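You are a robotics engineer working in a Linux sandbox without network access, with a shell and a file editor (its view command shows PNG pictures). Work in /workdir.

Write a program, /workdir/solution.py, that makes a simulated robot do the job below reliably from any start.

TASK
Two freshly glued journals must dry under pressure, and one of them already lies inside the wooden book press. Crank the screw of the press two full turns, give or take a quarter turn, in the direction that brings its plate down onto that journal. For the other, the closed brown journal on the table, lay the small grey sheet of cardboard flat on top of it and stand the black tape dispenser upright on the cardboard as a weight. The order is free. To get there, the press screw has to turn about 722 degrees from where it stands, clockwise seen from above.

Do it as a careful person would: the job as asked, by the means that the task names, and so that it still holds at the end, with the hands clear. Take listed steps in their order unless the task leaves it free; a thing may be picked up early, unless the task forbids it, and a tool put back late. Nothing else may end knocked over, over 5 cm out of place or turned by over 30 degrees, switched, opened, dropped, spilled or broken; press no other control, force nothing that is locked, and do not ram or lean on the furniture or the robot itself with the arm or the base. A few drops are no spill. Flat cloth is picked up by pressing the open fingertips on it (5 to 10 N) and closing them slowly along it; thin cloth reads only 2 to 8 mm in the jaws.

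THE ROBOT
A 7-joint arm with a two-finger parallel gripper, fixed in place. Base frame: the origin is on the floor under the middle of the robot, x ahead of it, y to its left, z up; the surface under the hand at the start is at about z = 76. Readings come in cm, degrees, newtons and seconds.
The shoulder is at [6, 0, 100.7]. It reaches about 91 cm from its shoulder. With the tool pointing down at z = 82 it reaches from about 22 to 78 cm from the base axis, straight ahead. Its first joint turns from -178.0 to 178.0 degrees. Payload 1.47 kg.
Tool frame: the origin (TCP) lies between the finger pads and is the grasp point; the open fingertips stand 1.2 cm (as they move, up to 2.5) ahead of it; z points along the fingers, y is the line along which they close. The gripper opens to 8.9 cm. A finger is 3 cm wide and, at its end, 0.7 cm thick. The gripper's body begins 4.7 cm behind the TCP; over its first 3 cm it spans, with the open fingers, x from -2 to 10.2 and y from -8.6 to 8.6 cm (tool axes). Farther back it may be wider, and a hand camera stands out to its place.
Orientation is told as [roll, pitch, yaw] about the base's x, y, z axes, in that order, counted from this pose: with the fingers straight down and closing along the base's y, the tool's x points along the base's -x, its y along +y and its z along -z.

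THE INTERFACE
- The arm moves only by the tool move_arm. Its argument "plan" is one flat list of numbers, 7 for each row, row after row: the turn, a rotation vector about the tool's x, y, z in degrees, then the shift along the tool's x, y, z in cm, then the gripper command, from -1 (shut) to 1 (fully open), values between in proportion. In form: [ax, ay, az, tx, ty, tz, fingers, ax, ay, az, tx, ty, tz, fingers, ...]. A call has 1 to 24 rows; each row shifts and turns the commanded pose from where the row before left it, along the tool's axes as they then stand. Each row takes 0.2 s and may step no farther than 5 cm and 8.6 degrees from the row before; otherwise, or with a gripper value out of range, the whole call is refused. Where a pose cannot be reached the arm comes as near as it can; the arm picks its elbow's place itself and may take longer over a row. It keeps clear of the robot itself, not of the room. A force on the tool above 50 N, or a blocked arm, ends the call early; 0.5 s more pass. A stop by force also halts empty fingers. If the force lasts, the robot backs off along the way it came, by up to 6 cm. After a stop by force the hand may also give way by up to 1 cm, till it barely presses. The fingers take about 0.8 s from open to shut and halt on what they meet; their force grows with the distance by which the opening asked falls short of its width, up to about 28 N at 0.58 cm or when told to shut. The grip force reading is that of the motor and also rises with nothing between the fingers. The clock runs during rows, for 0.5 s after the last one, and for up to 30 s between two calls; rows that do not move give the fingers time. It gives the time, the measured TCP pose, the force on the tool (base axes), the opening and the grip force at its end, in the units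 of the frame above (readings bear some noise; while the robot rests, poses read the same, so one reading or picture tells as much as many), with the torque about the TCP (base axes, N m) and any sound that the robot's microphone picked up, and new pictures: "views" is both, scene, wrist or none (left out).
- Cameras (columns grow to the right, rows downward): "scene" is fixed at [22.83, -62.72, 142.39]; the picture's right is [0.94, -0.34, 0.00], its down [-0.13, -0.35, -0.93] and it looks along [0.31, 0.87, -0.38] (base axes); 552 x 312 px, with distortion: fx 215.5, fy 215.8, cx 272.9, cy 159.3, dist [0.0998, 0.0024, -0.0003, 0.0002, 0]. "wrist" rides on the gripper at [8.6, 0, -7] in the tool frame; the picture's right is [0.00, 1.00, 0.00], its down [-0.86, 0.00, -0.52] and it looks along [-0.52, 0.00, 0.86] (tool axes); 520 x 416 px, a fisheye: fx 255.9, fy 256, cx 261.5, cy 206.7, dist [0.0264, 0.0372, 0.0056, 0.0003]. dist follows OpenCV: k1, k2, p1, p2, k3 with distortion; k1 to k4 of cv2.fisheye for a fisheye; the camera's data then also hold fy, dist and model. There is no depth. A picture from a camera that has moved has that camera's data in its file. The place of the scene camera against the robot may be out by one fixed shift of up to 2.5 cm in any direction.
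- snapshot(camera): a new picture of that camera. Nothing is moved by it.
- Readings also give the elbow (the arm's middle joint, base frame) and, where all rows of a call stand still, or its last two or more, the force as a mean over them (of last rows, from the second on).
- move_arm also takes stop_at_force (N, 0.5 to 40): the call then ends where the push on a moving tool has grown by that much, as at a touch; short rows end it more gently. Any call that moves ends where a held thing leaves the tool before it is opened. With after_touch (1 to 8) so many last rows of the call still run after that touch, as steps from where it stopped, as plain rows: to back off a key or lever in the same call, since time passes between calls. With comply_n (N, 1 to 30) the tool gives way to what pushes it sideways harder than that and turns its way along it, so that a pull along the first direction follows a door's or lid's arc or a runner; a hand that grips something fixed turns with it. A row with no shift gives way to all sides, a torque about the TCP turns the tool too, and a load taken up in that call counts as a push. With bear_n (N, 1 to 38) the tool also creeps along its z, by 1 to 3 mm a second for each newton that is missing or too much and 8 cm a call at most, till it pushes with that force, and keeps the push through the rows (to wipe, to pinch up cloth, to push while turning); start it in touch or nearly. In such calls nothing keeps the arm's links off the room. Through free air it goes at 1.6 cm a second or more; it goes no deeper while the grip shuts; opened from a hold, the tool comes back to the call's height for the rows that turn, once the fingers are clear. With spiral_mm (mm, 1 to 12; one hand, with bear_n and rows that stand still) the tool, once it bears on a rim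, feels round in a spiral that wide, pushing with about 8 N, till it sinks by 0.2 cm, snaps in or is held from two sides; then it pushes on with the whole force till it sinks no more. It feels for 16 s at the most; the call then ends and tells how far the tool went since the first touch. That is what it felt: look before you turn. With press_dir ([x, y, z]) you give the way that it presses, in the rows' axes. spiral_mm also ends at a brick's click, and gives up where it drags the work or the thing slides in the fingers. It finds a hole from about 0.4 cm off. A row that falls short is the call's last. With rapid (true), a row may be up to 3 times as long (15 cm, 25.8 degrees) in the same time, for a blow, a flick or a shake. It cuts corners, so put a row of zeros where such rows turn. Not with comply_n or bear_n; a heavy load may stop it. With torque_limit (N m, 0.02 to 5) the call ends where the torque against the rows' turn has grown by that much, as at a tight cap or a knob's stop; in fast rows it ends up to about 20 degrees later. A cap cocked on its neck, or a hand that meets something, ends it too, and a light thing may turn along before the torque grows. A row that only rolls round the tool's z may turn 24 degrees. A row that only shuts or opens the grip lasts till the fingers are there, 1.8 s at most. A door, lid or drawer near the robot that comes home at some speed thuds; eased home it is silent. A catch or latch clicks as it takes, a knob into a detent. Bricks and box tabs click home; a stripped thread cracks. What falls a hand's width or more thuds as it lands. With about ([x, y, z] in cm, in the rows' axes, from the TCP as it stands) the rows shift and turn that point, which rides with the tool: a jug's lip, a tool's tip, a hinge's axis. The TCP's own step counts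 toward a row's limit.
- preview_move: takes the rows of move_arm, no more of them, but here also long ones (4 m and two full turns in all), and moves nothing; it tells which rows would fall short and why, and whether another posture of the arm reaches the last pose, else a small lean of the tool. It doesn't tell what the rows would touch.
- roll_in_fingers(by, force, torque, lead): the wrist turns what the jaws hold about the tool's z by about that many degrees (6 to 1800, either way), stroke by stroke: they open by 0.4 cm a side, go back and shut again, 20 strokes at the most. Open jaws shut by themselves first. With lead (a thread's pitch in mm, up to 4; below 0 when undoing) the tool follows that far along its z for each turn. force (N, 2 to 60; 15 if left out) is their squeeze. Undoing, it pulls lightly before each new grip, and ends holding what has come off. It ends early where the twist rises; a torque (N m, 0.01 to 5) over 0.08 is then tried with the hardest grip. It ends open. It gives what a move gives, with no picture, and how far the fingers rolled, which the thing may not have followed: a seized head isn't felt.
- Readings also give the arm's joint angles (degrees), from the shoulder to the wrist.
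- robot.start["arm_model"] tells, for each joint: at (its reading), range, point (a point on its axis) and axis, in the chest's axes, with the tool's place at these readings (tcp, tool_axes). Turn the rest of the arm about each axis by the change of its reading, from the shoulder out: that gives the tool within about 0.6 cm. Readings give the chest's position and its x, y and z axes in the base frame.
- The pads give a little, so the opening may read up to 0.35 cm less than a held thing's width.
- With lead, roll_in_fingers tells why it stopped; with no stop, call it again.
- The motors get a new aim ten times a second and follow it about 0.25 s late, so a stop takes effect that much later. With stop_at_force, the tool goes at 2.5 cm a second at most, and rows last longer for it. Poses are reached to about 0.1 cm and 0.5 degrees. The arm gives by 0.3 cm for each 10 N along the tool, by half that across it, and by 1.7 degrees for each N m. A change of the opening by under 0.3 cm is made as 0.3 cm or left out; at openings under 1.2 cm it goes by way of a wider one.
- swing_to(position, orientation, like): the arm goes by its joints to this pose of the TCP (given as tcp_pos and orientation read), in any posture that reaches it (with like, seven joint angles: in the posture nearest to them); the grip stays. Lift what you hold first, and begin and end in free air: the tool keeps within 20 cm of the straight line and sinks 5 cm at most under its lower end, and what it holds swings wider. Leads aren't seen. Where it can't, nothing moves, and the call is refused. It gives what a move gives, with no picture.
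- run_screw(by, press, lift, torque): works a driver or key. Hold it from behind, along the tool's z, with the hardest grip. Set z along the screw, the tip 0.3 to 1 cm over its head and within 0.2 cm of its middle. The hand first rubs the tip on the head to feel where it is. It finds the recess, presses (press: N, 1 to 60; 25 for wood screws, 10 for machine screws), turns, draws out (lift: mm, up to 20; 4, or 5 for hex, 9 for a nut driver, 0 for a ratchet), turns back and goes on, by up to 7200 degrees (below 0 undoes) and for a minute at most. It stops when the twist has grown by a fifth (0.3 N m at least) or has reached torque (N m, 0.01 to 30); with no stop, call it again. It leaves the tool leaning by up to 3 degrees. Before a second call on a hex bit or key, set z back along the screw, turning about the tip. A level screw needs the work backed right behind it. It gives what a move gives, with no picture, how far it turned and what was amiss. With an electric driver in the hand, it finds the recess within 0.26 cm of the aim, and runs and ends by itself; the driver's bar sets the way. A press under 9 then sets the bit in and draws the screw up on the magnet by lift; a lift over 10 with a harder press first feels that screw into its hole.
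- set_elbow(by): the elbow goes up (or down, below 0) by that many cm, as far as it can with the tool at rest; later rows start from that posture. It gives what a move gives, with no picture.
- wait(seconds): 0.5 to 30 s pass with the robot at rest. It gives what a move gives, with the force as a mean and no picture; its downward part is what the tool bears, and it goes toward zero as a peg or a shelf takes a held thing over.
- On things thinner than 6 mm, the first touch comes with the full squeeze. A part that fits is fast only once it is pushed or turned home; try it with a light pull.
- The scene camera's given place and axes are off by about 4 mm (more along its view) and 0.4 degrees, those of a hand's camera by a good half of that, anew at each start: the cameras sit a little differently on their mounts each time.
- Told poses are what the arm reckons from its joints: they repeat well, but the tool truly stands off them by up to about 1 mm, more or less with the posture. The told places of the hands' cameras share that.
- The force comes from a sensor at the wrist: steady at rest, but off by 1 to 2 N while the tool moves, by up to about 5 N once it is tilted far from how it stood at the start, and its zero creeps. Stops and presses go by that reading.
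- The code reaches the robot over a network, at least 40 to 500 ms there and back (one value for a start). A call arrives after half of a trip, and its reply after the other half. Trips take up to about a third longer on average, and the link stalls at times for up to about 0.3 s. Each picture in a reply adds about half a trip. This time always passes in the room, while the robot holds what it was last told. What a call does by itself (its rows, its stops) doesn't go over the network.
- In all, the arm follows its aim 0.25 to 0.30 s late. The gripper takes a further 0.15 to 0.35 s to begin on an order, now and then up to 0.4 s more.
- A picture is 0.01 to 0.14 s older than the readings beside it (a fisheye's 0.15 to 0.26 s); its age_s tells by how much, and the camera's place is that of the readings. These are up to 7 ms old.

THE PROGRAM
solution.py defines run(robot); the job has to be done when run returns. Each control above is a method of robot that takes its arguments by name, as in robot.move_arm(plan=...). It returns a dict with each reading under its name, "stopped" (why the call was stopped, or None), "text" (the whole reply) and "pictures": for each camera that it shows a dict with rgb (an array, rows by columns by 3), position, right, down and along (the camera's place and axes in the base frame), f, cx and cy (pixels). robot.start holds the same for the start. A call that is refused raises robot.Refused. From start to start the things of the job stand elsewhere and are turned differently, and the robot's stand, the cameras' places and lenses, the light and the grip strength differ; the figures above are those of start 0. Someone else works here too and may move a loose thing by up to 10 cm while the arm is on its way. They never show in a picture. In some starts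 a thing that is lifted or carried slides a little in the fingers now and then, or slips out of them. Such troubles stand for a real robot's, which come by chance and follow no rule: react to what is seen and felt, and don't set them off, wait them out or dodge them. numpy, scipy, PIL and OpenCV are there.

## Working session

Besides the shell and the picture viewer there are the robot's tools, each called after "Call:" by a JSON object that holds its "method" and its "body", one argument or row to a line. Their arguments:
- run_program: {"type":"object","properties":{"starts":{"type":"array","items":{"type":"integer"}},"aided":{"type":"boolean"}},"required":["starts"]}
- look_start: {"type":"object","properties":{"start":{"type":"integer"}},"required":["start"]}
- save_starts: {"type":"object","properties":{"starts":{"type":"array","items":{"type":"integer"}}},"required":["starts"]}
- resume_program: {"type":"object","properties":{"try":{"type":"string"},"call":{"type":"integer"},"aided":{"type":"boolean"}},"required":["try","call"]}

Start 0 reads:
t: 0.0
tcp_pos: [40.23, 22.85, 119.01]
orientation: [0.0, 0.0, 0.0]
contact_force: [0.0, 0.0, 0.0]
ft_torque: [0.0, 0.0, 0.0]
opening: 8.88
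gripper_force: 0.1
joint angles: [23.8, -8.2, 8.7, 88.7, 1.2, 99.4, -147.3]
elbow: [6.49, 1.1, 130.39]
chest position: [0.02, -0.0, 100.71]
chest axes: [[1.0, -0.0002, 0.0], [0.0002, 1.0, 0.0], [0.0, 0.0, 1.0]]
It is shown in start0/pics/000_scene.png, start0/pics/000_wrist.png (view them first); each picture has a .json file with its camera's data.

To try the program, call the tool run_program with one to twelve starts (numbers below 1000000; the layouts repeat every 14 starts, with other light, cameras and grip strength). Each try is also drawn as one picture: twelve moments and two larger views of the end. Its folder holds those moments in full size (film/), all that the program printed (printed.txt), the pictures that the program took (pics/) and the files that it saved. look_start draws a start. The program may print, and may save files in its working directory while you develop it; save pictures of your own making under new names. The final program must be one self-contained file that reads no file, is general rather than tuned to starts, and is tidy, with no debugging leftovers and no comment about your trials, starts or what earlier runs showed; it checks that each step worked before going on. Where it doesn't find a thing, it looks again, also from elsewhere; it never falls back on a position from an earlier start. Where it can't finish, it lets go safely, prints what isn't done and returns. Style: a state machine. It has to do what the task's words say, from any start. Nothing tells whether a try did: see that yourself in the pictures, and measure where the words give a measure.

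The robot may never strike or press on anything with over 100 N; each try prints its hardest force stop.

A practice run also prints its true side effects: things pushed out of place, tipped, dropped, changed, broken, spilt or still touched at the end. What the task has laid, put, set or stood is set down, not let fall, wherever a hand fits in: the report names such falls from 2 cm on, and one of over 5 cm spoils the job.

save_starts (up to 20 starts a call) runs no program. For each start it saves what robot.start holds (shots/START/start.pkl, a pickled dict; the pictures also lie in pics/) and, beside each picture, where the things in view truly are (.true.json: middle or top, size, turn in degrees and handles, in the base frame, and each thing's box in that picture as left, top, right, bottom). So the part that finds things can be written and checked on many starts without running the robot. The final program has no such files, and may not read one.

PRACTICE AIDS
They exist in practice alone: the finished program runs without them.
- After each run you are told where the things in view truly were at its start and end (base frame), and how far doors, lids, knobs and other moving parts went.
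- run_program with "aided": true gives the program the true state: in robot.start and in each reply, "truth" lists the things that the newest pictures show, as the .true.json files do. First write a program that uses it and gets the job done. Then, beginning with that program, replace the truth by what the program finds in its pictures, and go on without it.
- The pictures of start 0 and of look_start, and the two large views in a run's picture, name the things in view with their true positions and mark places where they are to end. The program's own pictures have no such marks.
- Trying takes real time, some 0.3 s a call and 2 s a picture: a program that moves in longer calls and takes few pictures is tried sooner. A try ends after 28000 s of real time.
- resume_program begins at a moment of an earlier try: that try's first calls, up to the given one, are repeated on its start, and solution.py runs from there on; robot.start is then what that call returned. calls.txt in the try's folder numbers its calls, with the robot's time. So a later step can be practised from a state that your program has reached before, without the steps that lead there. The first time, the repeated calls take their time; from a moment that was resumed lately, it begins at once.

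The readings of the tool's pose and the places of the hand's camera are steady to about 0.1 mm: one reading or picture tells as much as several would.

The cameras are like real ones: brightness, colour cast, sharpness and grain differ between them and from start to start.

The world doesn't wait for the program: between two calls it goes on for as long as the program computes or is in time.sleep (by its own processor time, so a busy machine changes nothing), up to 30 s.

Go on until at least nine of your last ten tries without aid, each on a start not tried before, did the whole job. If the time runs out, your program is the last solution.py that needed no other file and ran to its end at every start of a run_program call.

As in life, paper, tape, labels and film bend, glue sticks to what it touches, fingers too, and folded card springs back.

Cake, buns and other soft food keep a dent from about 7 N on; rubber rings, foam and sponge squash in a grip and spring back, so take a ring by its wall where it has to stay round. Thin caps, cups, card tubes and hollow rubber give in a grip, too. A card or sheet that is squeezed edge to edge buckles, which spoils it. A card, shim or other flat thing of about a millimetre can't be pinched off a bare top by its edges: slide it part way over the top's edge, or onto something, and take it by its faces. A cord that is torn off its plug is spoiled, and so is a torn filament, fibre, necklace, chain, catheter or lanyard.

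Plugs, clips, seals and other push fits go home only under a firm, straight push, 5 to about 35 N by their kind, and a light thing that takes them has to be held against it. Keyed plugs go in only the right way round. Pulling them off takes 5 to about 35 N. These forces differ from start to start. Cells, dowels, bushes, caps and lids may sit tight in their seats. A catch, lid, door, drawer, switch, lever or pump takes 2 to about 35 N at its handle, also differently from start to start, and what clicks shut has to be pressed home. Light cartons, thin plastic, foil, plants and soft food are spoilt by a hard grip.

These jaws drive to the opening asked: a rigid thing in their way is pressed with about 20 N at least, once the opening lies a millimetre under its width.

```bash
cd /workdir; ls -laR . | head -50; cat start0/pics/*.json; nproc; free -g; python3 -c "import cv2, scipy, numpy; print(cv2.__version__, scipy.__version__, numpy.__version__)"
```

```text
.:
total 16
drwxr-xr-x  4 agent agent 4096 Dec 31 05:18 .
drwxr-xr-x 22 root  root  4096 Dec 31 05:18 ..
drwxr-xr-x  2 agent agent 4096 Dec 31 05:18 pics
drwxr-xr-x  3 agent agent 4096 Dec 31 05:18 start0

./pics:
total 8
drwxr-xr-x 2 agent agent 4096 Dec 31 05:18 .
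drwxr-xr-x 4 agent agent 4096 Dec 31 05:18 ..

./start0:
total 12
drwxr-xr-x 3 agent agent 4096 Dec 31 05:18 .
drwxr-xr-x 4 agent agent 4096 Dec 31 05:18 ..
drwxr-xr-x 2 agent agent 4096 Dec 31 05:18 pics

./start0/pics:
total 544
drwxr-xr-x 2 agent agent   4096 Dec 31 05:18 .
drwxr-xr-x 3 agent agent   4096 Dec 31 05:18 ..
-rw-r--r-- 1 agent agent    275 Jan  1  1970 000_scene.json
-rw-r--r-- 1 agent agent 257096 Jan  1  1970 000_scene.png
-rw-r--r-- 1 agent agent    264 Jan  1  1970 000_wrist.json
-rw-r--r-- 1 agent agent 282157 Jan  1  1970 000_wrist.png
{"position": [22.83, -62.72, 142.39], "right": [0.9407, -0.3393, 0.0], "down": [-0.1278, -0.3544, -0.9263], "along": [0.3143, 0.8714, -0.3768], "f": 215.5, "cx": 272.9, "cy": 159.3, "fy": 215.8, "dist": [0.0998, 0.0024, -0.0003, 0.0002, 0], "model": "radial", "age_s": 0.055}{"position": [31.6, 22.77, 125.99], "right": [0.001, 1.0, -0.0011], "down": [0.856, -0.0002, 0.517], "along": [0.517, -0.0014, -0.856], "f": 255.9, "cx": 261.5, "cy": 206.7, "fy": 256.0, "dist": [0.0264, 0.0372, 0.0056, 0.0003], "model": "fisheye", "age_s": 0.223}2
               total        used        free      shared  buff/cache   available
Mem:               3           0           3           0           0           3
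Swap:              0           0           0
4.12.0 1.16.1 2.3.5
```

View /workdir/start0/pics/000_scene.png

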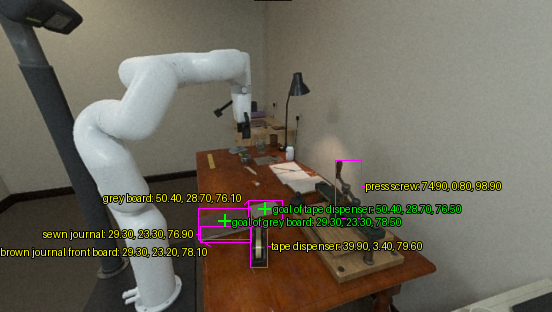

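View /workdir/start0/pics/000_wrist.png

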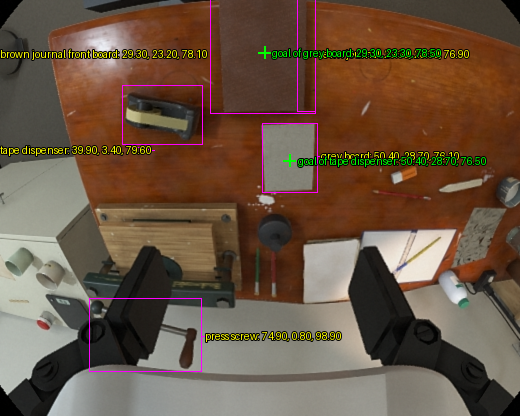

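Call:
{"method": "save_starts", "body": {
  "starts": [0,1,2,3,4,5,6,7,8,9,10,11,12,13]
}}

```text
shots/0: start.pkl, pics/000_scene.true.json, pics/000_wrist.true.json
shots/1: start.pkl, pics/000_scene.true.json, pics/000_wrist.true.json
shots/2: start.pkl, pics/000_scene.true.json, pics/000_wrist.true.json
shots/3: start.pkl, pics/000_scene.true.json, pics/000_wrist.true.json
shots/4: start.pkl, pics/000_scene.true.json, pics/000_wrist.true.json
shots/5: start.pkl, pics/000_scene.true.json, pics/000_wrist.true.json
shots/6: start.pkl, pics/000_scene.true.json, pics/000_wrist.true.json
shots/7: start.pkl, pics/000_scene.true.json, pics/000_wrist.true.json
shots/8: start.pkl, pics/000_scene.true.json, pics/000_wrist.true.json
shots/9: start.pkl, pics/000_scene.true.json, pics/000_wrist.true.json
shots/10: start.pkl, pics/000_scene.true.json, pics/000_wrist.true.json
shots/11: start.pkl, pics/000_scene.true.json, pics/000_wrist.true.json
shots/12: start.pkl, pics/000_scene.true.json, pics/000_wrist.true.json
shots/13: start.pkl, pics/000_scene.true.json, pics/000_wrist.true.json
```

```bash
cd /workdir; ls -R shots | head -30; cat shots/0/pics/*.true.json; python3 -c "
import pickle
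d=pickle.load(open('shots/0/start.pkl','rb'))
for k,v in d.items():
    if k!='pictures': print(k,':',v)
for k,v in d['pictures'].items(): print(k,{a:(b if a!='rgb' else b.shape) for a,b in v.items()})
"
```

```text
shots:
0
1
10
11
12
13
2
3
4
5
6
7
8
9

shots/0:
pics
start.pkl

shots/0/pics:
000_scene.json
000_scene.png
000_scene.true.json
000_wrist.json
000_wrist.png
000_wrist.true.json

shots/1:
pics
{"time_s": 0.0, "things": [{"name": "press screw", "centre": [74.9, 0.8, 98.9], "handles": [[77.6, 9.0, 104.3]], "moves": "turns", "axis": [0.0, 0.0, -1.0], "pivot": [74.5, -0.5, 99.8], "now": 1278.0, "shut_open": [0.0, 2925.0], "box": [335, 160, 361, 218]}, {"name": "grey board", "centre": [50.4, 28.7, 76.1], "size": [10.5, 14.8, 0.2], "yaw": -87.0, "tilt": 0, "foot_top_z": [76.0, 76.2], "box": [248, 200, 282, 219]}, {"name": "sewn journal", "centre": [29.3, 23.3, 76.9], "size": [14.9, 21.6, 1.9], "yaw": -89.0, "tilt": 0, "foot_top_z": [76.0, 77.9], "box": [200, 226, 251, 242]}, {"name": "tape dispenser", "centre": [39.9, 3.4, 79.6], "size": [15.0, 5.8, 7.2], "yaw": -106.0, "tilt": 0, "foot_top_z": [76.0, 83.2], "box": [250, 226, 267, 267]}, {"name": "brown journal front board", "centre": [29.3, 23.2, 78.1], "handles": [[29.4, 16.1, 78.1]], "moves": "turns", "axis": [-1.0, -0.02, 0.0], "pivot": [29.2, 30.7, 77.9], "now": -0.0, "shut_open": [0.0, 175.0], "box": [198, 208, 251, 239]}]}{"time_s": 0.0, "things": [{"name": "press screw", "centre": [74.9, 0.8, 98.9], "handles": [[77.6, 9.0, 104.3]], "moves": "turns", "axis": [0.0, 0.0, -1.0], "pivot": [74.5, -0.5, 99.8], "now": 1278.0, "shut_open": [0.0, 2925.0], "box": [89, 298, 201, 371]}, {"name": "grey board", "centre": [50.4, 28.7, 76.1], "size": [10.5, 14.8, 0.2], "yaw": -87.0, "tilt": 0, "foot_top_z": [76.0, 76.2], "box":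 [262, 123, 317, 192]}, {"name": "sewn journal", "centre": [29.3, 23.3, 76.9], "size": [14.9, 21.6, 1.9], "yaw": -89.0, "tilt": 0, "foot_top_z": [76.0, 77.9], "box": [297, -7, 315, 111]}, {"name": "tape dispenser", "centre": [39.9, 3.4, 79.6], "size": [15.0, 5.8, 7.2], "yaw": -106.0, "tilt": 0, "foot_top_z": [76.0, 83.2], "box": [122, 85, 202, 144]}, {"name": "brown journal front board", "centre": [29.3, 23.2, 78.1], "handles": [[29.4, 16.1, 78.1]], "moves": "turns", "axis": [-1.0, -0.02, 0.0], "pivot": [29.2, 30.7, 77.9], "now": -0.0, "shut_open": [0.0, 175.0], "box": [210, -8, 315, 113]}]}stopped : None
text : t: 0.0
tcp_pos: [40.23, 22.85, 119.01]
orientation: [0.0, 0.0, 0.0]
contact_force: [0.0, 0.0, 0.0]
ft_torque: [0.0, 0.0, 0.0]
opening: 8.88
gripper_force: 0.1
joint angles: [23.8, -8.2, 8.7, 88.7, 1.2, 99.4, -147.3]
elbow: [6.49, 1.1, 130.39]
chest position: [0.02, -0.0, 100.71]
chest axes: [[1.0, -0.0002, 0.0], [0.0002, 1.0, 0.0], [0.0, 0.0, 1.0]]
t : 0.0
tcp_pos : [40.23, 22.85, 119.01]
orientation : [0.0, 0.0, 0.0]
contact_force : [0.0, 0.0, 0.0]
ft_torque : [0.0, 0.0, 0.0]
opening : 8.88
gripper_force : 0.1
joint angles : [23.8, -8.2, 8.7, 88.7, 1.2, 99.4, -147.3]
elbow : [6.49, 1.1, 130.39]
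chest position : [0.02, -0.0, 100.71]
chest axes : [[1.0, -0.0002, 0.0], [0.0002, 1.0, 0.0], [0.0, 0.0, 1.0]]
arm_model : {'at': [23.83, -8.24, 8.71, 88.74, 1.2, 99.4, -147.31], 'range': [[-175.0, 175.0], [-116.0, 118.0], [-175.0, 175.0], [-3.0, 181.0], [-175.0, 175.0], [-95.0, 178.0], [-175.0, 175.0]], 'point': [[6.0, 0.0, 0.0], [6.0, 0.0, 0.0], [2.16, -1.7, 29.0], [6.54, 1.11, 29.74], [33.82, 18.8, 42.98], [33.82, 18.8, 42.98], [40.23, 22.89, 33.28]], 'axis': [[0.0, 0.0, 1.0], [-0.4041, 0.9147, 0.0], [-0.1311, -0.0579, 0.9897], [-0.5365, 0.8436, -0.0217], [0.8306, 0.5324, 0.1634], [-0.5395, 0.842, -0.001], [0.0006, -0.0008, -1.0]], 'slides': [False, False, False, False, False, False, False], 'tcp': [40.24, 22.88, 18.3], 'tool_axes': [[-1.0, 0.0007, -0.0006], [0.0007, 1.0, -0.0008], [0.0006, -0.0008, -1.0]]}
scene {'position': array([ 22.83, -62.72, 142.39]), 'right': array([ 0.9407, -0.3393,  0.    ]), 'down': array([-0.1278, -0.3544, -0.9263]), 'along': array([ 0.3143,  0.8714, -0.3768]), 'f': 215.5, 'cx': 272.9, 'cy': 159.3, 'fy': 215.8, 'dist': array([ 0.0998,  0.0024, -0.0003,  0.0002,  0.    ]), 'model': 'radial', 'age_s': 0.055, 'rgb': (312, 552, 3)}
wrist {'position': array([ 31.6 ,  22.77, 125.99]), 'right': array([ 0.001 ,  1.    , -0.0011]), 'down': array([ 8.56e-01, -2.00e-04,  5.17e-01]), 'along': array([ 0.517 , -0.0014, -0.856 ]), 'f': 255.9, 'cx': 261.5, 'cy': 206.7, 'fy': 256.0, 'dist': array([0.0264, 0.0372, 0.0056, 0.0003]), 'model': 'fisheye', 'age_s': 0.223, 'rgb': (416, 520, 3)}
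```

```bash
cd /workdir; mkdir -p dev; cat > dev/list.py <<'E'
import pickle,json,numpy as np,sys,glob,os
for s in sorted(int(x) for x in os.listdir('shots')):
    d=pickle.load(open(f'shots/{s}/start.pkl','rb'))
    th={}
    for c in ('scene','wrist'):
        for t in json.load(open(f'shots/{s}/pics/000_{c}.true.json'))['things']: th[t['name']]=t
    print('==',s,'tcp',d['tcp_pos'],d['orientation'],'chest',d['chest position'],'cam',d['pictures']['scene']['position'],d['pictures']['scene']['f'],d['pictures']['scene']['rgb'].shape,d['pictures']['wrist']['f'],d['pictures']['wrist']['rgb'].shape, d['joint angles'])
    for n,t in th.items():
        print('   ',n,{k:v for k,v in t.items() if k not in('name','box','moves','shut_open')})
E
python3 dev/list.py
cat > dev/mont.py <<'E'
import cv2,numpy as np,sys
def mont(ims,cols,out,scale=1):
    h=max(i.shape[0] for i in ims);w=max(i.shape[1] for i in ims)
    rows=(len(ims)+cols-1)//cols
    M=np.zeros((rows*h,cols*w,3),np.uint8)
    for k,i in enumerate(ims):
        if i.ndim==2: i=np.dstack([i]*3)
        M[k//cols*h:k//cols*h+i.shape[0],k%cols*w:k%cols*w+i.shape[1]]=i
    if scale!=1: M=cv2.resize(M,None,fx=scale,fy=scale,interpolation=cv2.INTER_CUBIC if scale>1 else cv2.INTER_AREA)
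    cv2.imwrite(out,M)
if __name__=='__main__':
    mont([cv2.imread(f) for f in sys.argv[4:]],int(sys.argv[2]),sys.argv[1],float(sys.argv[3]))
E
python3 dev/mont.py pics/w_a.png 3 1 shots/{0,1,2,3,4,5,6,7,8}/pics/000_wrist.png
python3 dev/mont.py pics/s_a.png 3 1 shots/{0,1,2,3,4,5,6,7,8}/pics/000_scene.png
```

```text
== 0 tcp [40.23, 22.85, 119.01] [0.0, 0.0, 0.0] chest [0.02, -0.0, 100.71] cam [ 22.83 -62.72 142.39] 215.5 (312, 552, 3) 255.9 (416, 520, 3) [23.8, -8.2, 8.7, 88.7, 1.2, 99.4, -147.3]
    press screw {'centre': [74.9, 0.8, 98.9], 'handles': [[77.6, 9.0, 104.3]], 'axis': [0.0, 0.0, -1.0], 'pivot': [74.5, -0.5, 99.8], 'now': 1278.0}
    grey board {'centre': [50.4, 28.7, 76.1], 'size': [10.5, 14.8, 0.2], 'yaw': -87.0, 'tilt': 0, 'foot_top_z': [76.0, 76.2]}
    sewn journal {'centre': [29.3, 23.3, 76.9], 'size': [14.9, 21.6, 1.9], 'yaw': -89.0, 'tilt': 0, 'foot_top_z': [76.0, 77.9]}
    tape dispenser {'centre': [39.9, 3.4, 79.6], 'size': [15.0, 5.8, 7.2], 'yaw': -106.0, 'tilt': 0, 'foot_top_z': [76.0, 83.2]}
    brown journal front board {'centre': [29.3, 23.2, 78.1], 'handles': [[29.4, 16.1, 78.1]], 'axis': [-1.0, -0.02, 0.0], 'pivot': [29.2, 30.7, 77.9], 'now': -0.0}
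== 1 tcp [31.69, -4.75, 126.81] [-0.4, 0.1, -0.1] chest [-0.0, -0.01, 100.71] cam [  6.37  48.34 141.87] 204.2 (312, 552, 3) 255.9 (416, 520, 3) [90.4, -50.8, -31.3, 85.4, -35.2, 135.7, -137.1]
    press screw {'centre': [79.9, 0.8, 98.9], 'handles': [[82.6, 9.0, 104.3]], 'axis': [0.0, 0.0, -1.0], 'pivot': [79.5, -0.5, 99.8], 'now': 1278.0}
    grey board {'centre': [57.6, 38.0, 76.1], 'size': [10.5, 14.8, 0.2], 'yaw': -89.0, 'tilt': 0, 'foot_top_z': [76.0, 76.2]}
    sewn journal {'centre': [43.3, 6.5, 76.9], 'size': [14.9, 21.6, 1.9], 'yaw': -86.0, 'tilt': 0, 'foot_top_z': [76.0, 77.9]}
    tape dispenser {'centre': [48.2, -13.2, 79.6], 'size': [15.0, 5.8, 7.2], 'yaw': 65.0, 'tilt': 0, 'foot_top_z': [76.0, 83.2]}
== 2 tcp [42.72, -7.9, 118.63] [0.0, 0.0, 0.0] chest [-0.01, -0.0, 100.71] cam [ 22.33 -48.58 157.19] 230.5 (312, 552, 3) 255.9 (416, 520, 3) [-103.1, -42.0, 51.3, 93.6, 34.2, 111.7, 133.9]
    press screw {'centre': [74.9, 0.8, 98.9], 'handles': [[77.6, 9.0, 104.3]], 'axis': [0.0, 0.0, -1.0], 'pivot': [74.5, -0.5, 99.8], 'now': 1278.0}
    grey board {'centre': [51.7, 28.6, 76.1], 'size': [10.5, 14.8, 0.2], 'yaw': -138.0, 'tilt': 0, 'foot_top_z': [76.0, 76.2]}
    sewn journal {'centre': [43.0, 9.0, 76.9], 'size': [14.9, 21.6, 1.9], 'yaw': -90.0, 'tilt': 0, 'foot_top_z': [76.0, 77.9]}
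    tape dispenser {'centre': [30.1, -7.9, 79.6], 'size': [15.0, 5.8, 7.2], 'yaw': -149.0, 'tilt': 0, 'foot_top_z': [76.0, 83.2]}
    brown journal front board {'centre': [43.0, 8.9, 78.1], 'handles': [[43.0, 1.8, 78.1]], 'axis': [-1.0, 0.0, 0.0], 'pivot': [43.0, 16.4, 77.9], 'now': -0.0}
== 3 tcp [24.02, 29.3, 126.11] [0.0, 0.0, 0.0] chest [-0.0, -0.01, 100.68] cam [ 40.26  63.23 157.46] 216.4 (312, 552, 3) 255.9 (416, 520, 3) [57.8, -13.6, 0.5, 80.9, 0.1, 112.7, -121.7]
    press screw {'centre': [74.9, -4.2, 98.9], 'handles': [[77.6, 4.0, 104.3]], 'axis': [0.0, 0.0, -1.0], 'pivot': [74.5, -5.5, 99.8], 'now': 1278.0}
    grey board {'centre': [50.3, 28.8, 76.1], 'size': [10.5, 14.8, 0.2], 'yaw': 78.0, 'tilt': 0, 'foot_top_z': [76.0, 76.2]}
    sewn journal {'centre': [45.6, 7.9, 76.9], 'size': [14.9, 21.6, 1.9], 'yaw': -173.0, 'tilt': 0, 'foot_top_z': [76.0, 77.9]}
    tape dispenser {'centre': [30.6, -13.2, 79.6], 'size': [15.0, 5.8, 7.2], 'yaw': 70.0, 'tilt': 0, 'foot_top_z': [76.0, 83.2]}
== 4 tcp [36.29, 3.36, 125.89] [0.1, 0.0, 0.0] chest [-0.01, -0.01, 100.68] cam [ 22.68 -47.85 142.03] 211.7 (312, 552, 3) 255.9 (416, 520, 3) [84.0, -35.9, -38.7, 85.6, -25.3, 121.2, -142.7]
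    press screw {'centre': [79.9, 0.8, 98.9], 'handles': [[82.6, 9.0, 104.3]], 'axis': [0.0, 0.0, -1.0], 'pivot': [79.5, -0.5, 99.8], 'now': 1278.0}
    grey board {'centre': [61.3, 35.3, 76.1], 'size': [10.5, 14.8, 0.2], 'yaw': 171.0, 'tilt': 0, 'foot_top_z': [76.0, 76.2]}
    sewn journal {'centre': [35.8, 12.9, 76.9], 'size': [14.9, 21.6, 1.9], 'yaw': 93.0, 'tilt': 0, 'foot_top_z': [76.0, 77.9]}
    tape dispenser {'centre': [34.1, -8.9, 79.6], 'size': [15.0, 5.8, 7.2], 'yaw': -174.0, 'tilt': 0, 'foot_top_z': [76.0, 83.2]}
== 5 tcp [37.9, 4.57, 117.73] [0.0, 0.0, 0.0] chest [-0.01, 0.02, 100.7] cam [ 23.59  63.65 141.79] 255.7 (312, 552, 3) 255.9 (416, 520, 3) [81.0, -42.6, -39.8, 104.6, -27.2, 108.5, -139.8]
    press screw {'centre': [79.9, 0.8, 98.9], 'handles': [[82.6, 9.0, 104.3]], 'axis': [0.0, 0.0, -1.0], 'pivot': [79.5, -0.5, 99.8], 'now': 1278.0}
    grey board {'centre': [55.9, 39.2, 76.1], 'size': [10.5, 14.8, 0.2], 'yaw': -70.0, 'tilt': 0, 'foot_top_z': [76.0, 76.2]}
    sewn journal {'centre': [36.5, 7.2, 76.9], 'size': [14.9, 21.6, 1.9], 'yaw': 92.0, 'tilt': 0, 'foot_top_z': [76.0, 77.9]}
    tape dispenser {'centre': [38.0, -14.2, 79.6], 'size': [15.0, 5.8, 7.2], 'yaw': 4.0, 'tilt': 0, 'foot_top_z': [76.0, 83.2]}
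    brown journal front board {'centre': [36.5, 7.3, 78.1], 'handles': [[36.2, 14.5, 78.1]], 'axis': [1.0, 0.04, 0.0], 'pivot': [36.8, -0.1, 77.9], 'now': -0.0}
== 6 tcp [37.06, 22.19, 126.63] [-0.1, 0.1, 0.0] chest [-0.01, -0.01, 100.69] cam [ 21.42 -62.79 158.08] 224.5 (312, 552, 3) 255.9 (416, 520, 3) [39.6, -5.4, -3.6, 71.5, -0.4, 114.0, -144.1]
    press screw {'centre': [74.9, 0.8, 98.9], 'handles': [[77.6, 9.0, 104.3]], 'axis': [0.0, 0.0, -1.0], 'pivot': [74.5, -0.5, 99.8], 'now': 1278.0}
    grey board {'centre': [50.5, 28.8, 76.1], 'size': [10.5, 14.8, 0.2], 'yaw': 71.0, 'tilt': 0, 'foot_top_z': [76.0, 76.2]}
    sewn journal {'centre': [24.9, 8.7, 76.9], 'size': [14.9, 21.6, 1.9], 'yaw': 177.0, 'tilt': 0, 'foot_top_z': [76.0, 77.9]}
    tape dispenser {'centre': [42.7, -0.3, 79.6], 'size': [15.0, 5.8, 7.2], 'yaw': -108.0, 'tilt': 0, 'foot_top_z': [76.0, 83.2]}
== 7 tcp [32.03, -0.43, 127.6] [0.0, 0.0, 0.0] chest [-0.01, 0.0, 100.71] cam [ 23.38 -48.38 141.85] 228.1 (312, 552, 3) 255.9 (416, 520, 3) [-83.6, -41.9, 32.2, 85.2, 27.2, 128.7, 139.2]
    press screw {'centre': [74.9, -4.2, 98.9], 'handles': [[77.6, 4.0, 104.3]], 'axis': [0.0, 0.0, -1.0], 'pivot': [74.5, -5.5, 99.8], 'now': 1278.0}
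    grey board {'centre': [53.8, 33.1, 76.1], 'size': [10.5, 14.8, 0.2], 'yaw': -93.0, 'tilt': 0, 'foot_top_z': [76.0, 76.2]}
    sewn journal {'centre': [29.9, 8.5, 76.9], 'size': [14.9, 21.6, 1.9], 'yaw': -6.0, 'tilt': 0, 'foot_top_z': [76.0, 77.9]}
    tape dispenser {'centre': [31.2, -11.0, 79.6], 'size': [15.0, 5.8, 7.2], 'yaw': -12.0, 'tilt': 0, 'foot_top_z': [76.0, 83.2]}
== 8 tcp [33.03, 25.23, 122.69] [0.0, 0.1, 0.0] chest [-0.0, -0.0, 100.69] cam [  6.33 -48.54 157.65] 202.2 (312, 552, 3) 255.9 (416, 520, 3) [44.6, -12.8, -1.3, 86.7, -0.3, 106.1, -136.7]
    press screw {'centre': [74.9, 0.8, 98.9], 'handles': [[77.6, 9.0, 104.3]], 'axis': [0.0, 0.0, -1.0], 'pivot': [74.5, -0.5, 99.8], 'now': 1278.0}
    grey board {'centre': [51.6, 37.5, 76.1], 'size': [10.5, 14.8, 0.2], 'yaw': -70.0, 'tilt': 0, 'foot_top_z': [76.0, 76.2]}
    sewn journal {'centre': [35.2, 19.4, 76.9], 'size': [14.9, 21.6, 1.9], 'yaw': 87.0, 'tilt': 0, 'foot_top_z': [76.0, 77.9]}
    tape dispenser {'centre': [38.1, -10.5, 79.6], 'size': [15.0, 5.8, 7.2], 'yaw': -18.0, 'tilt': 0, 'foot_top_z': [76.0, 83.2]}
== 9 tcp [30.35, 24.69, 126.91] [0.0, 0.0, 0.0] chest [-0.0, -0.01, 100.69] cam [ 23.87  48.92 141.88] 232.6 (312, 552, 3) 255.9 (416, 520, 3) [47.7, -12.0, -1.7, 77.7, -0.4, 114.2, -134.2]
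    press screw {'centre': [79.9, -9.2, 98.9], 'handles': [[82.6, -1.0, 104.3]], 'axis': [0.0, 0.0, -1.0], 'pivot': [79.5, -10.5, 99.8], 'now': 1278.0}
    grey board {'centre': [56.9, 20.1, 76.1], 'size': [10.5, 14.8, 0.2], 'yaw': 6.0, 'tilt': 0, 'foot_top_z': [76.0, 76.2]}
    sewn journal {'centre': [48.0, -1.0, 76.9], 'size': [14.9, 21.6, 1.9], 'yaw': -90.0, 'tilt': 0, 'foot_top_z': [76.0, 77.9]}
    tape dispenser {'centre': [36.0, -20.4, 79.6], 'size': [15.0, 5.8, 7.2], 'yaw': 1.0, 'tilt': 0, 'foot_top_z': [76.0, 83.2]}
== 10 tcp [28.54, 14.56, 120.3] [0.0, 0.0, 0.3] chest [0.01, -0.01, 100.7] cam [  5.64 -47.88 157.97] 193.1 (312, 552, 3) 255.9 (416, 520, 3) [53.3, -34.1, -11.3, 106.9, -6.6, 106.6, -138.3]
    press screw {'centre': [74.9, 0.8, 98.9], 'handles': [[77.6, 9.0, 104.3]], 'axis': [0.0, 0.0, -1.0], 'pivot': [74.5, -0.5, 99.8], 'now': 1278.0}
    grey board {'centre': [54.1, 32.8, 76.1], 'size': [10.5, 14.8, 0.2], 'yaw': 174.0, 'tilt': 0, 'foot_top_z': [76.0, 76.2]}
    sewn journal {'centre': [28.7, 18.1, 76.9], 'size': [14.9, 21.6, 1.9], 'yaw': 85.0, 'tilt': 0, 'foot_top_z': [76.0, 77.9]}
    tape dispenser {'centre': [41.7, -7.6, 79.6], 'size': [15.0, 5.8, 7.2], 'yaw': -42.0, 'tilt': 0, 'foot_top_z': [76.0, 83.2]}
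    brown journal front board {'centre': [28.7, 18.2, 78.1], 'handles': [[29.3, 25.4, 78.1]], 'axis': [1.0, -0.09, 0.0], 'pivot': [28.1, 10.8, 77.9], 'now': -0.0}
== 11 tcp [29.9, -11.6, 128.11] [0.0, 0.0, 0.0] chest [-0.01, 0.01, 100.7] cam [ 40.03  47.9  141.81] 172.5 (312, 552, 3) 255.9 (416, 520, 3) [-39.9, -24.8, 7.8, 85.7, 3.7, 118.9, 149.0]
    press screw {'centre': [74.9, -4.2, 98.9], 'handles': [[77.6, 4.0, 104.3]], 'axis': [0.0, 0.0, -1.0], 'pivot': [74.5, -5.5, 99.8], 'now': 1278.0}
    grey board {'centre': [52.4, 25.1, 76.1], 'size': [10.5, 14.8, 0.2], 'yaw': -54.0, 'tilt': 0, 'foot_top_z': [76.0, 76.2]}
    sewn journal {'centre': [43.0, 4.0, 76.9], 'size': [14.9, 21.6, 1.9], 'yaw': -90.0, 'tilt': 0, 'foot_top_z': [76.0, 77.9]}
    tape dispenser {'centre': [37.4, -9.3, 79.6], 'size': [15.0, 5.8, 7.2], 'yaw': 3.0, 'tilt': 0, 'foot_top_z': [76.0, 83.2]}
== 12 tcp [36.31, 10.73, 123.15] [0.0, 0.0, -0.1] chest [0.01, -0.01, 100.71] cam [ 22.94 -62.9  142.12] 206.5 (312, 552, 3) 255.9 (416, 520, 3) [75.1, -28.6, -33.6, 92.4, -16.5, 111.2, -141.2]
    press screw {'centre': [74.9, -4.2, 98.9], 'handles': [[77.6, 4.0, 104.3]], 'axis': [0.0, 0.0, -1.0], 'pivot': [74.5, -5.5, 99.8], 'now': 1278.0}
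    grey board {'centre': [49.1, 34.9, 76.1], 'size': [10.5, 14.8, 0.2], 'yaw': -99.0, 'tilt': 0, 'foot_top_z': [76.0, 76.2]}
    sewn journal {'centre': [34.3, 1.1, 76.9], 'size': [14.9, 21.6, 1.9], 'yaw': 88.0, 'tilt': 0, 'foot_top_z': [76.0, 77.9]}
    tape dispenser {'centre': [29.5, -16.4, 79.6], 'size': [15.0, 5.8, 7.2], 'yaw': 27.0, 'tilt': 0, 'foot_top_z': [76.0, 83.2]}
== 13 tcp [23.23, 22.12, 126.77] [0.0, 0.1, -0.1] chest [-0.0, -0.02, 100.69] cam [ 21.47  63.32 157.44] 203.9 (312, 552, 3) 255.9 (416, 520, 3) [51.6, -23.9, 0.3, 88.2, 0.1, 115.7, -128.0]
    press screw {'centre': [74.9, -4.2, 98.9], 'handles': [[77.6, 4.0, 104.3]], 'axis': [0.0, 0.0, -1.0], 'pivot': [74.5, -5.5, 99.8], 'now': 1278.0}
    grey board {'centre': [54.1, 28.8, 76.1], 'size': [10.5, 14.8, 0.2], 'yaw': -170.0, 'tilt': 0, 'foot_top_z': [76.0, 76.2]}
    sewn journal {'centre': [34.8, 17.9, 76.9], 'size': [14.9, 21.6, 1.9], 'yaw': 179.0, 'tilt': 0, 'foot_top_z': [76.0, 77.9]}
    tape dispenser {'centre': [26.8, -2.8, 79.6], 'size': [15.0, 5.8, 7.2], 'yaw': 75.0, 'tilt': 0, 'foot_top_z': [76.0, 83.2]}
```

View /workdir/pics/w_a.png

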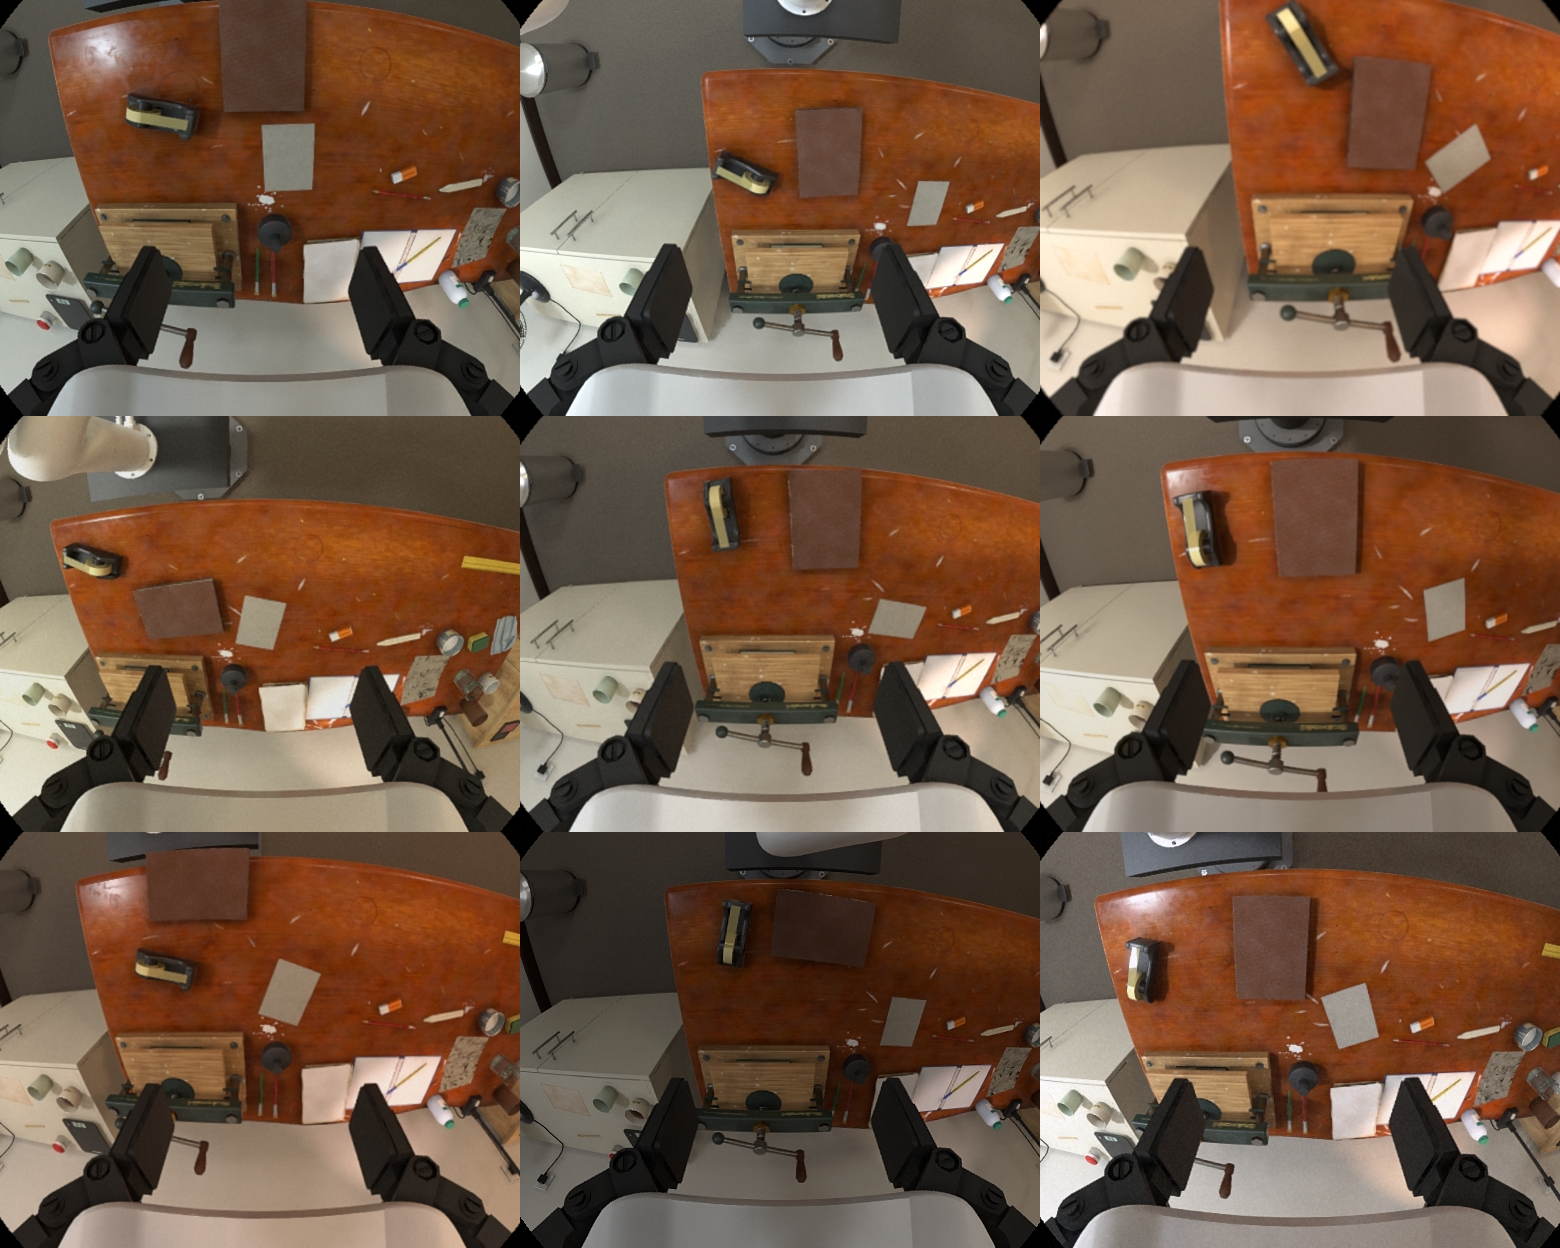

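View /workdir/pics/s_a.png

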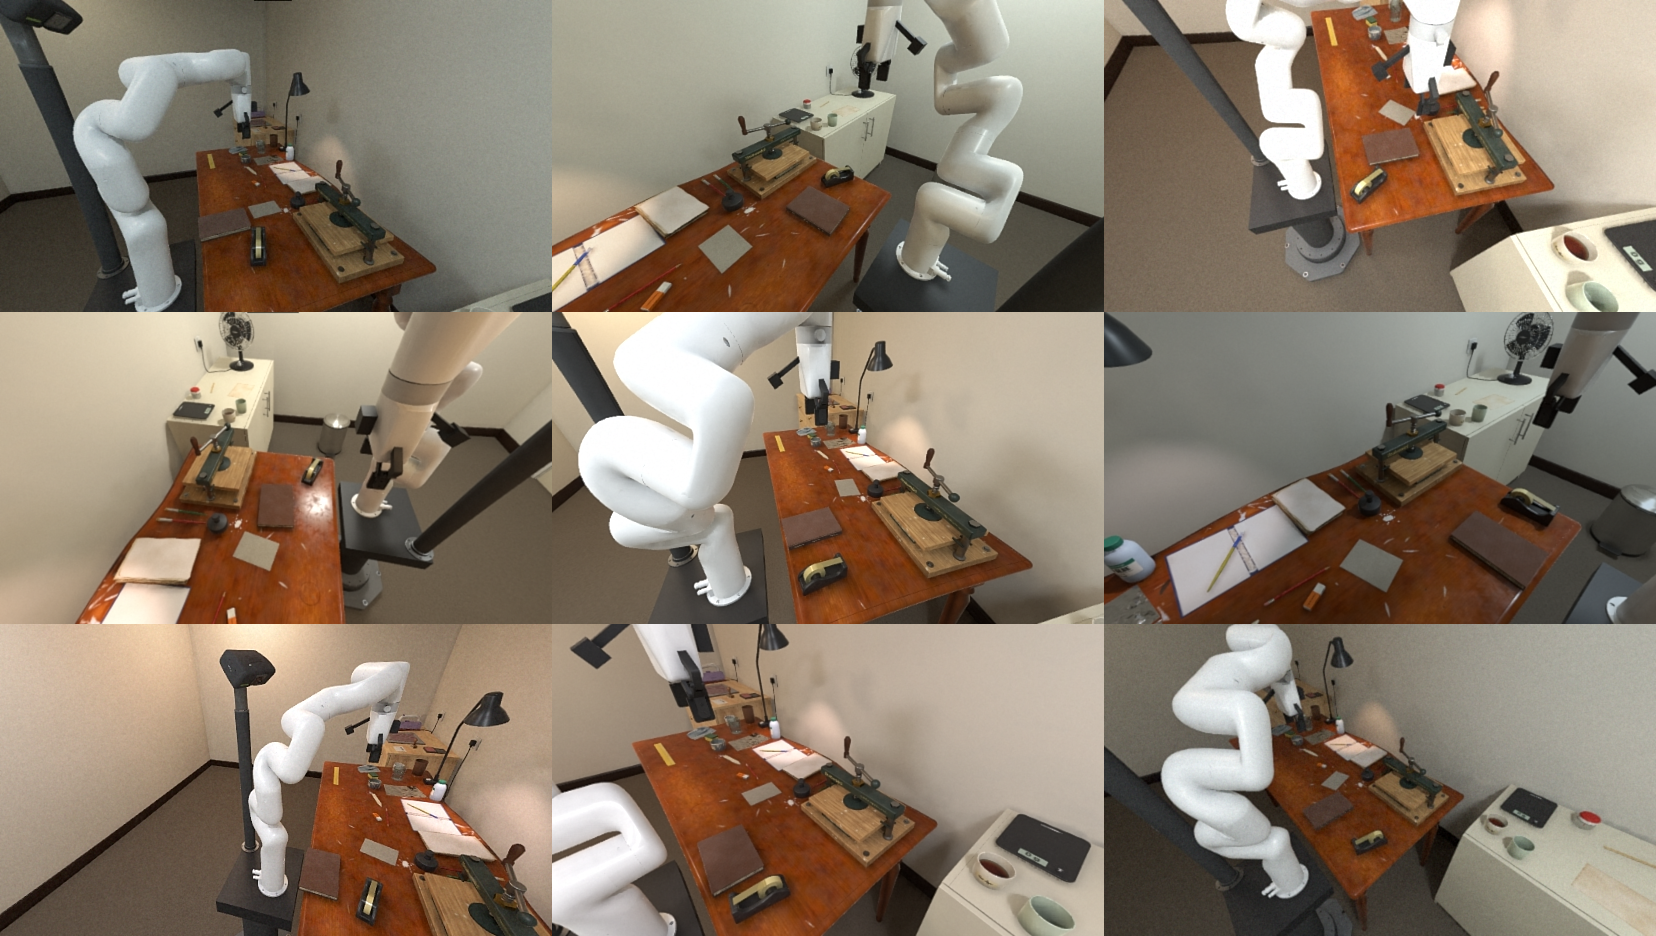

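```bash
cd /workdir; cat > dev/base.py <<'E'
import numpy as np, cv2, pickle
from scipy.spatial.transform import Rotation as Rot
R_HOME = np.diag([-1.0, 1.0, -1.0])
def rot_of(o): return Rot.from_euler('xyz', o, degrees=True).as_matrix() @ R_HOME
def ori_of(R): return Rot.from_matrix(R @ R_HOME.T).as_euler('xyz', degrees=True)
def unit(a):
    a=np.radians(a); return np.array([np.cos(a),np.sin(a),0.0])
def frame(z, x):
    z=np.array(z,float); z/=np.linalg.norm(z); x=np.array(x,float); x-=z*(x@z); x/=np.linalg.norm(x)
    return np.column_stack([x,np.cross(z,x),z])
def lean(heading, tilt):
    """camera on the heading side; z leaning by tilt from straight down toward heading"""
    t=np.radians(tilt); u=unit(heading); up=np.array([0,0,1.0])
    return frame(u*np.sin(t)-up*np.cos(t), u*np.cos(t)+up*np.sin(t))
class Arm:
    def __init__(s, robot):
        s.r=robot; s.last=robot.start; s.grip=1.0
    @property
    def p(s): return np.array(s.last['tcp_pos'],float)
    @property
    def R(s): return rot_of(s.last['orientation'])
    def rows(s, poses, step=4.5, turn=8.0, grip=None):
        if grip is not None: s.grip=grip
        p,R=s.p,s.R; out=[]
        for q,Q in poses:
            q=np.array(q,float)
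            rv=Rot.from_matrix(R.T@Q).as_rotvec(degrees=True)
            n=max(1,int(np.ceil(max(np.linalg.norm(q-p)/step,np.linalg.norm(rv)/turn))))
            d=(q-p)/n; dR=Rot.from_rotvec(rv/n,degrees=True).as_matrix()
            for _ in range(n):
                out.append([*(rv/n),*(R.T@d),s.grip]); R=R@dR
            p=q
        return out
    def run(s, rows, **kw):
        for i in range(0,len(rows),24):
            s.last=s.r.move_arm(plan=[float(v) for r in rows[i:i+24] for v in r], **kw)
            if s.last['stopped']: print('STOP',s.last['stopped']); break
        return s.last
    def go(s,p,R=None,step=4.5,turn=8.0,grip=None,**kw):
        return s.run(s.rows([(p,s.R if R is None else R)],step,turn,grip),**kw)
    def swing(s,p,R,like=None):
        kw={} if like is None else dict(like=[float(v) for v in like])
        s.last=s.r.swing_to(position=[float(v) for v in p],orientation=[float(v) for v in ori_of(R)],**kw)
    def show(s,tag=''):
        l=s.last; print(tag,'t',l['t'],l['tcp_pos'],l['orientation'],'F',l['contact_force'],'T',l['ft_torque'],'op',l['opening'],l['gripper_force'],'q',l['joint angles'],l['stopped'])
E
cat dev/base.py > solution.py; cat >> solution.py <<'E'
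def run(robot):
    a=Arm(robot)
    a.swing([45,0,122],lean(0,0),like=[0,-10,0,90,0,100,0]); a.show(); print(a.last['text'])
    r=robot.snapshot(camera='wrist'); print(r.keys()); print(r['text'])
    a.go([60,0,122],lean(0,30),views='both'); a.show()
    print(a.last['text'])
    a.go([72,0,120],lean(0,31),views='both'); a.show()
    a.go([62,5,110],lean(0,70),views='both'); a.show()
    a.go([68,9,107],lean(0,70),views='both'); a.show()
    a.go([55,5,115],lean(0,30)); a.show()
    a.go([40,3.4,100],lean(74,0),views='both'); a.show()
    a.go([40,3.4,90],lean(74,0),views='both'); a.show()
    a.go([40,3.4,90],lean(-16,0),views='both'); a.show()
    a.go([30,45,105],lean(0,0),views='both',grip=-1); a.show()
    r=robot.preview_move(plan=[0,0,0,60,0,0,1]); print(r)
E
```

```text
(no output)
```

Call:
{"method": "run_program", "body": {
  "starts": [0],
  "aided": true
}}

```text
start 0: the program ran to its end; ended at 27 s after 12 calls; force stops 0; side effects: none; picture: runs/002_start0/film.png
truly, at the start (base frame, cm): press screw middle [74.9, 0.8, 98.9], turned to 1278.0 degrees (shut 0.0, open 2925.0); grey board middle [50.4, 28.7, 76.1], turned -87.0 degrees; sewn journal middle [29.3, 23.3, 76.9], turned -89.0 degrees; tape dispenser middle [39.9, 3.4, 79.6], turned -106.0 degrees; brown journal front board middle [29.3, 23.2, 78.1], turned to -0.0 degrees (shut 0.0, open 175.0)
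truly, at the end (base frame, cm): press screw middle [74.9, 0.8, 98.9], turned to 1278.0 degrees (shut 0.0, open 2925.0); grey board middle [50.4, 28.7, 76.1], turned -87.0 degrees; sewn journal middle [29.3, 23.3, 76.9], turned -89.0 degrees; tape dispenser middle [39.9, 3.4, 79.6], turned -106.0 degrees; brown journal front board middle [29.3, 23.2, 78.1], turned to -0.0 degrees (shut 0.0, open 175.0); eraser middle [53.0, 56.0, 76.6], turned -65.0 degrees; pencil middle [58.5, 57.5, 76.4], turned -96.0 degrees
truly, parts that move: press screw turns from 0 (shut) to 2925 (open) degrees: 1278 at the start, 1278 to 1278 on the way, 1278 at the end; brown journal front board turns from 0 (shut) to 175 (open) degrees: -0 at the start, -0 to -0 on the way, -0 at the end; press platen slides from 0 (shut) to 65 (open) mm: 28.4 at the start, 28.4 to 28.4 on the way, 28.4 at the end; green journal front board turns from 0 (shut) to 175 (open) degrees: -0 at the start, -0 to -0 on the way, -0 at the end
 11.0 [62.17, 5.08, 109.78] [0.3, 70.1, -179.9] F [0.5, 0.2, -0.2] T [0.0, 0.01, -0.03] op 8.88 0.0 q [-64.7, -19.4, 61.0, 142.5, -22.9, -26.7, 35.0] None
 t 12.3 [67.98, 8.95, 107.03] [0.2, 70.0, -179.9] F [0.6, 0.2, -0.1] T [-0.01, 0.02, -0.04] op 8.88 0.1 q [-98.7, -23.8, 99.0, 131.8, -14.6, -27.6, 35.5] None
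 t 15.3 [55.1, 4.92, 114.96] [-0.2, 30.3, 180.0] F [0.6, -0.1, -0.4] T [0.01, 0.06, 0.01] op 8.88 0.0 q [-10.4, -19.9, 14.5, 118.1, 3.6, 51.0, 3.0] None
 t 18.0 [39.87, 3.35, 100.05] [-0.4, -0.3, -106.0] F [-0.5, -0.4, -0.1] T [0.07, -0.06, 0.01] op 8.88 0.1 q [2.8, -26.2, 2.5, 136.3, 1.0, 70.3, -69.3] None
 t 19.4 [40.05, 3.43, 89.98] [-0.1, 0.1, -106.1] F [-0.3, -0.3, -0.5] T [0.03, -0.02, 0.01] op 8.88 0.1 q [3.2, -19.7, 2.5, 148.4, 1.2, 51.4, -69.1] None
 t 22.7 [40.04, 3.42, 89.98] [-0.1, 0.1, 164.1] F [0.1, -0.2, -0.1] T [0.03, 0.03, 0.02] op 8.88 0.0 q [-9.9, -20.6, 15.3, 148.5, 6.9, 51.4, 16.1] None
 t 26.6 [29.85, 45.06, 104.95] [0.2, 0.2, 179.9] F [0.0, -0.3, 0.0] T [0.04, 0.0, 0.01] op 0.0 22.2 q [12.0, 10.0, 55.0, 96.0, -8.6, 78.4, 68.4] None
{'stopped': None, 'text': 'would fall short: row 1 (row 1: the arm is stretched; short by 36.1 cm and 0.0 degrees; no clear posture reaches the last pose from here)', 'would fall short': 'row 1 (row 1: the arm is stretched; short by 36.1 cm and 0.0 degrees; no clear posture reaches the last pose from here)', 'truth': [{'name': 'press screw', 'centre': [74.9, 0.8, 98.9], 'handles': [[77.6, 9.0, 104.3]], 'moves': 'turns', 'axis': [0.0, 0.0, -1.0], 'pivot': [74.5, -0.5, 99.8], 'now': 1278.0, 'shut_open': [0.0, 2925.0]}, {'name': 'grey board', 'centre': [50.4, 28.7, 76.1], 'size': [10.5, 14.8, 0.2], 'yaw': -87.0, 'tilt': 0, 'foot_top_z': [76.0, 76.2]}, {'name': 'sewn journal', 'centre': [29.3, 23.3, 76.9], 'size': [14.9, 21.6, 1.9], 'yaw': -89.0, 'tilt': 0, 'foot_top_z': [76.0, 77.9]}, {'name': 'tape dispenser', 'centre': [39.9, 3.4, 79.6], 'size': [15.0, 5.8, 7.2], 'yaw': -106.0, 'tilt': 0, 'foot_top_z': [76.0, 83.2]}, {'name': 'brown journal front board', 'centre': [29.3, 23.2, 78.1], 'handles': [[29.4, 16.1, 78.1]], 'moves':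 'turns', 'axis': [-1.0, -0.02, 0.0], 'pivot': [29.2, 30.7, 77.9], 'now': -0.0, 'shut_open': [0.0, 175.0]}, {'name': 'eraser', 'centre': [53.0, 56.0, 76.6], 'size': [6.2, 2.2, 1.2], 'yaw': -65.0, 'tilt': 0, 'foot_top_z': [76.0, 77.2]}, {'name': 'pencil', 'centre': [58.5, 57.5, 76.4], 'size': [17.2, 0.8, 0.8], 'yaw': -96.0, 'tilt': 0, 'foot_top_z': [76.0, 76.8]}], 'pictures': {}}
```

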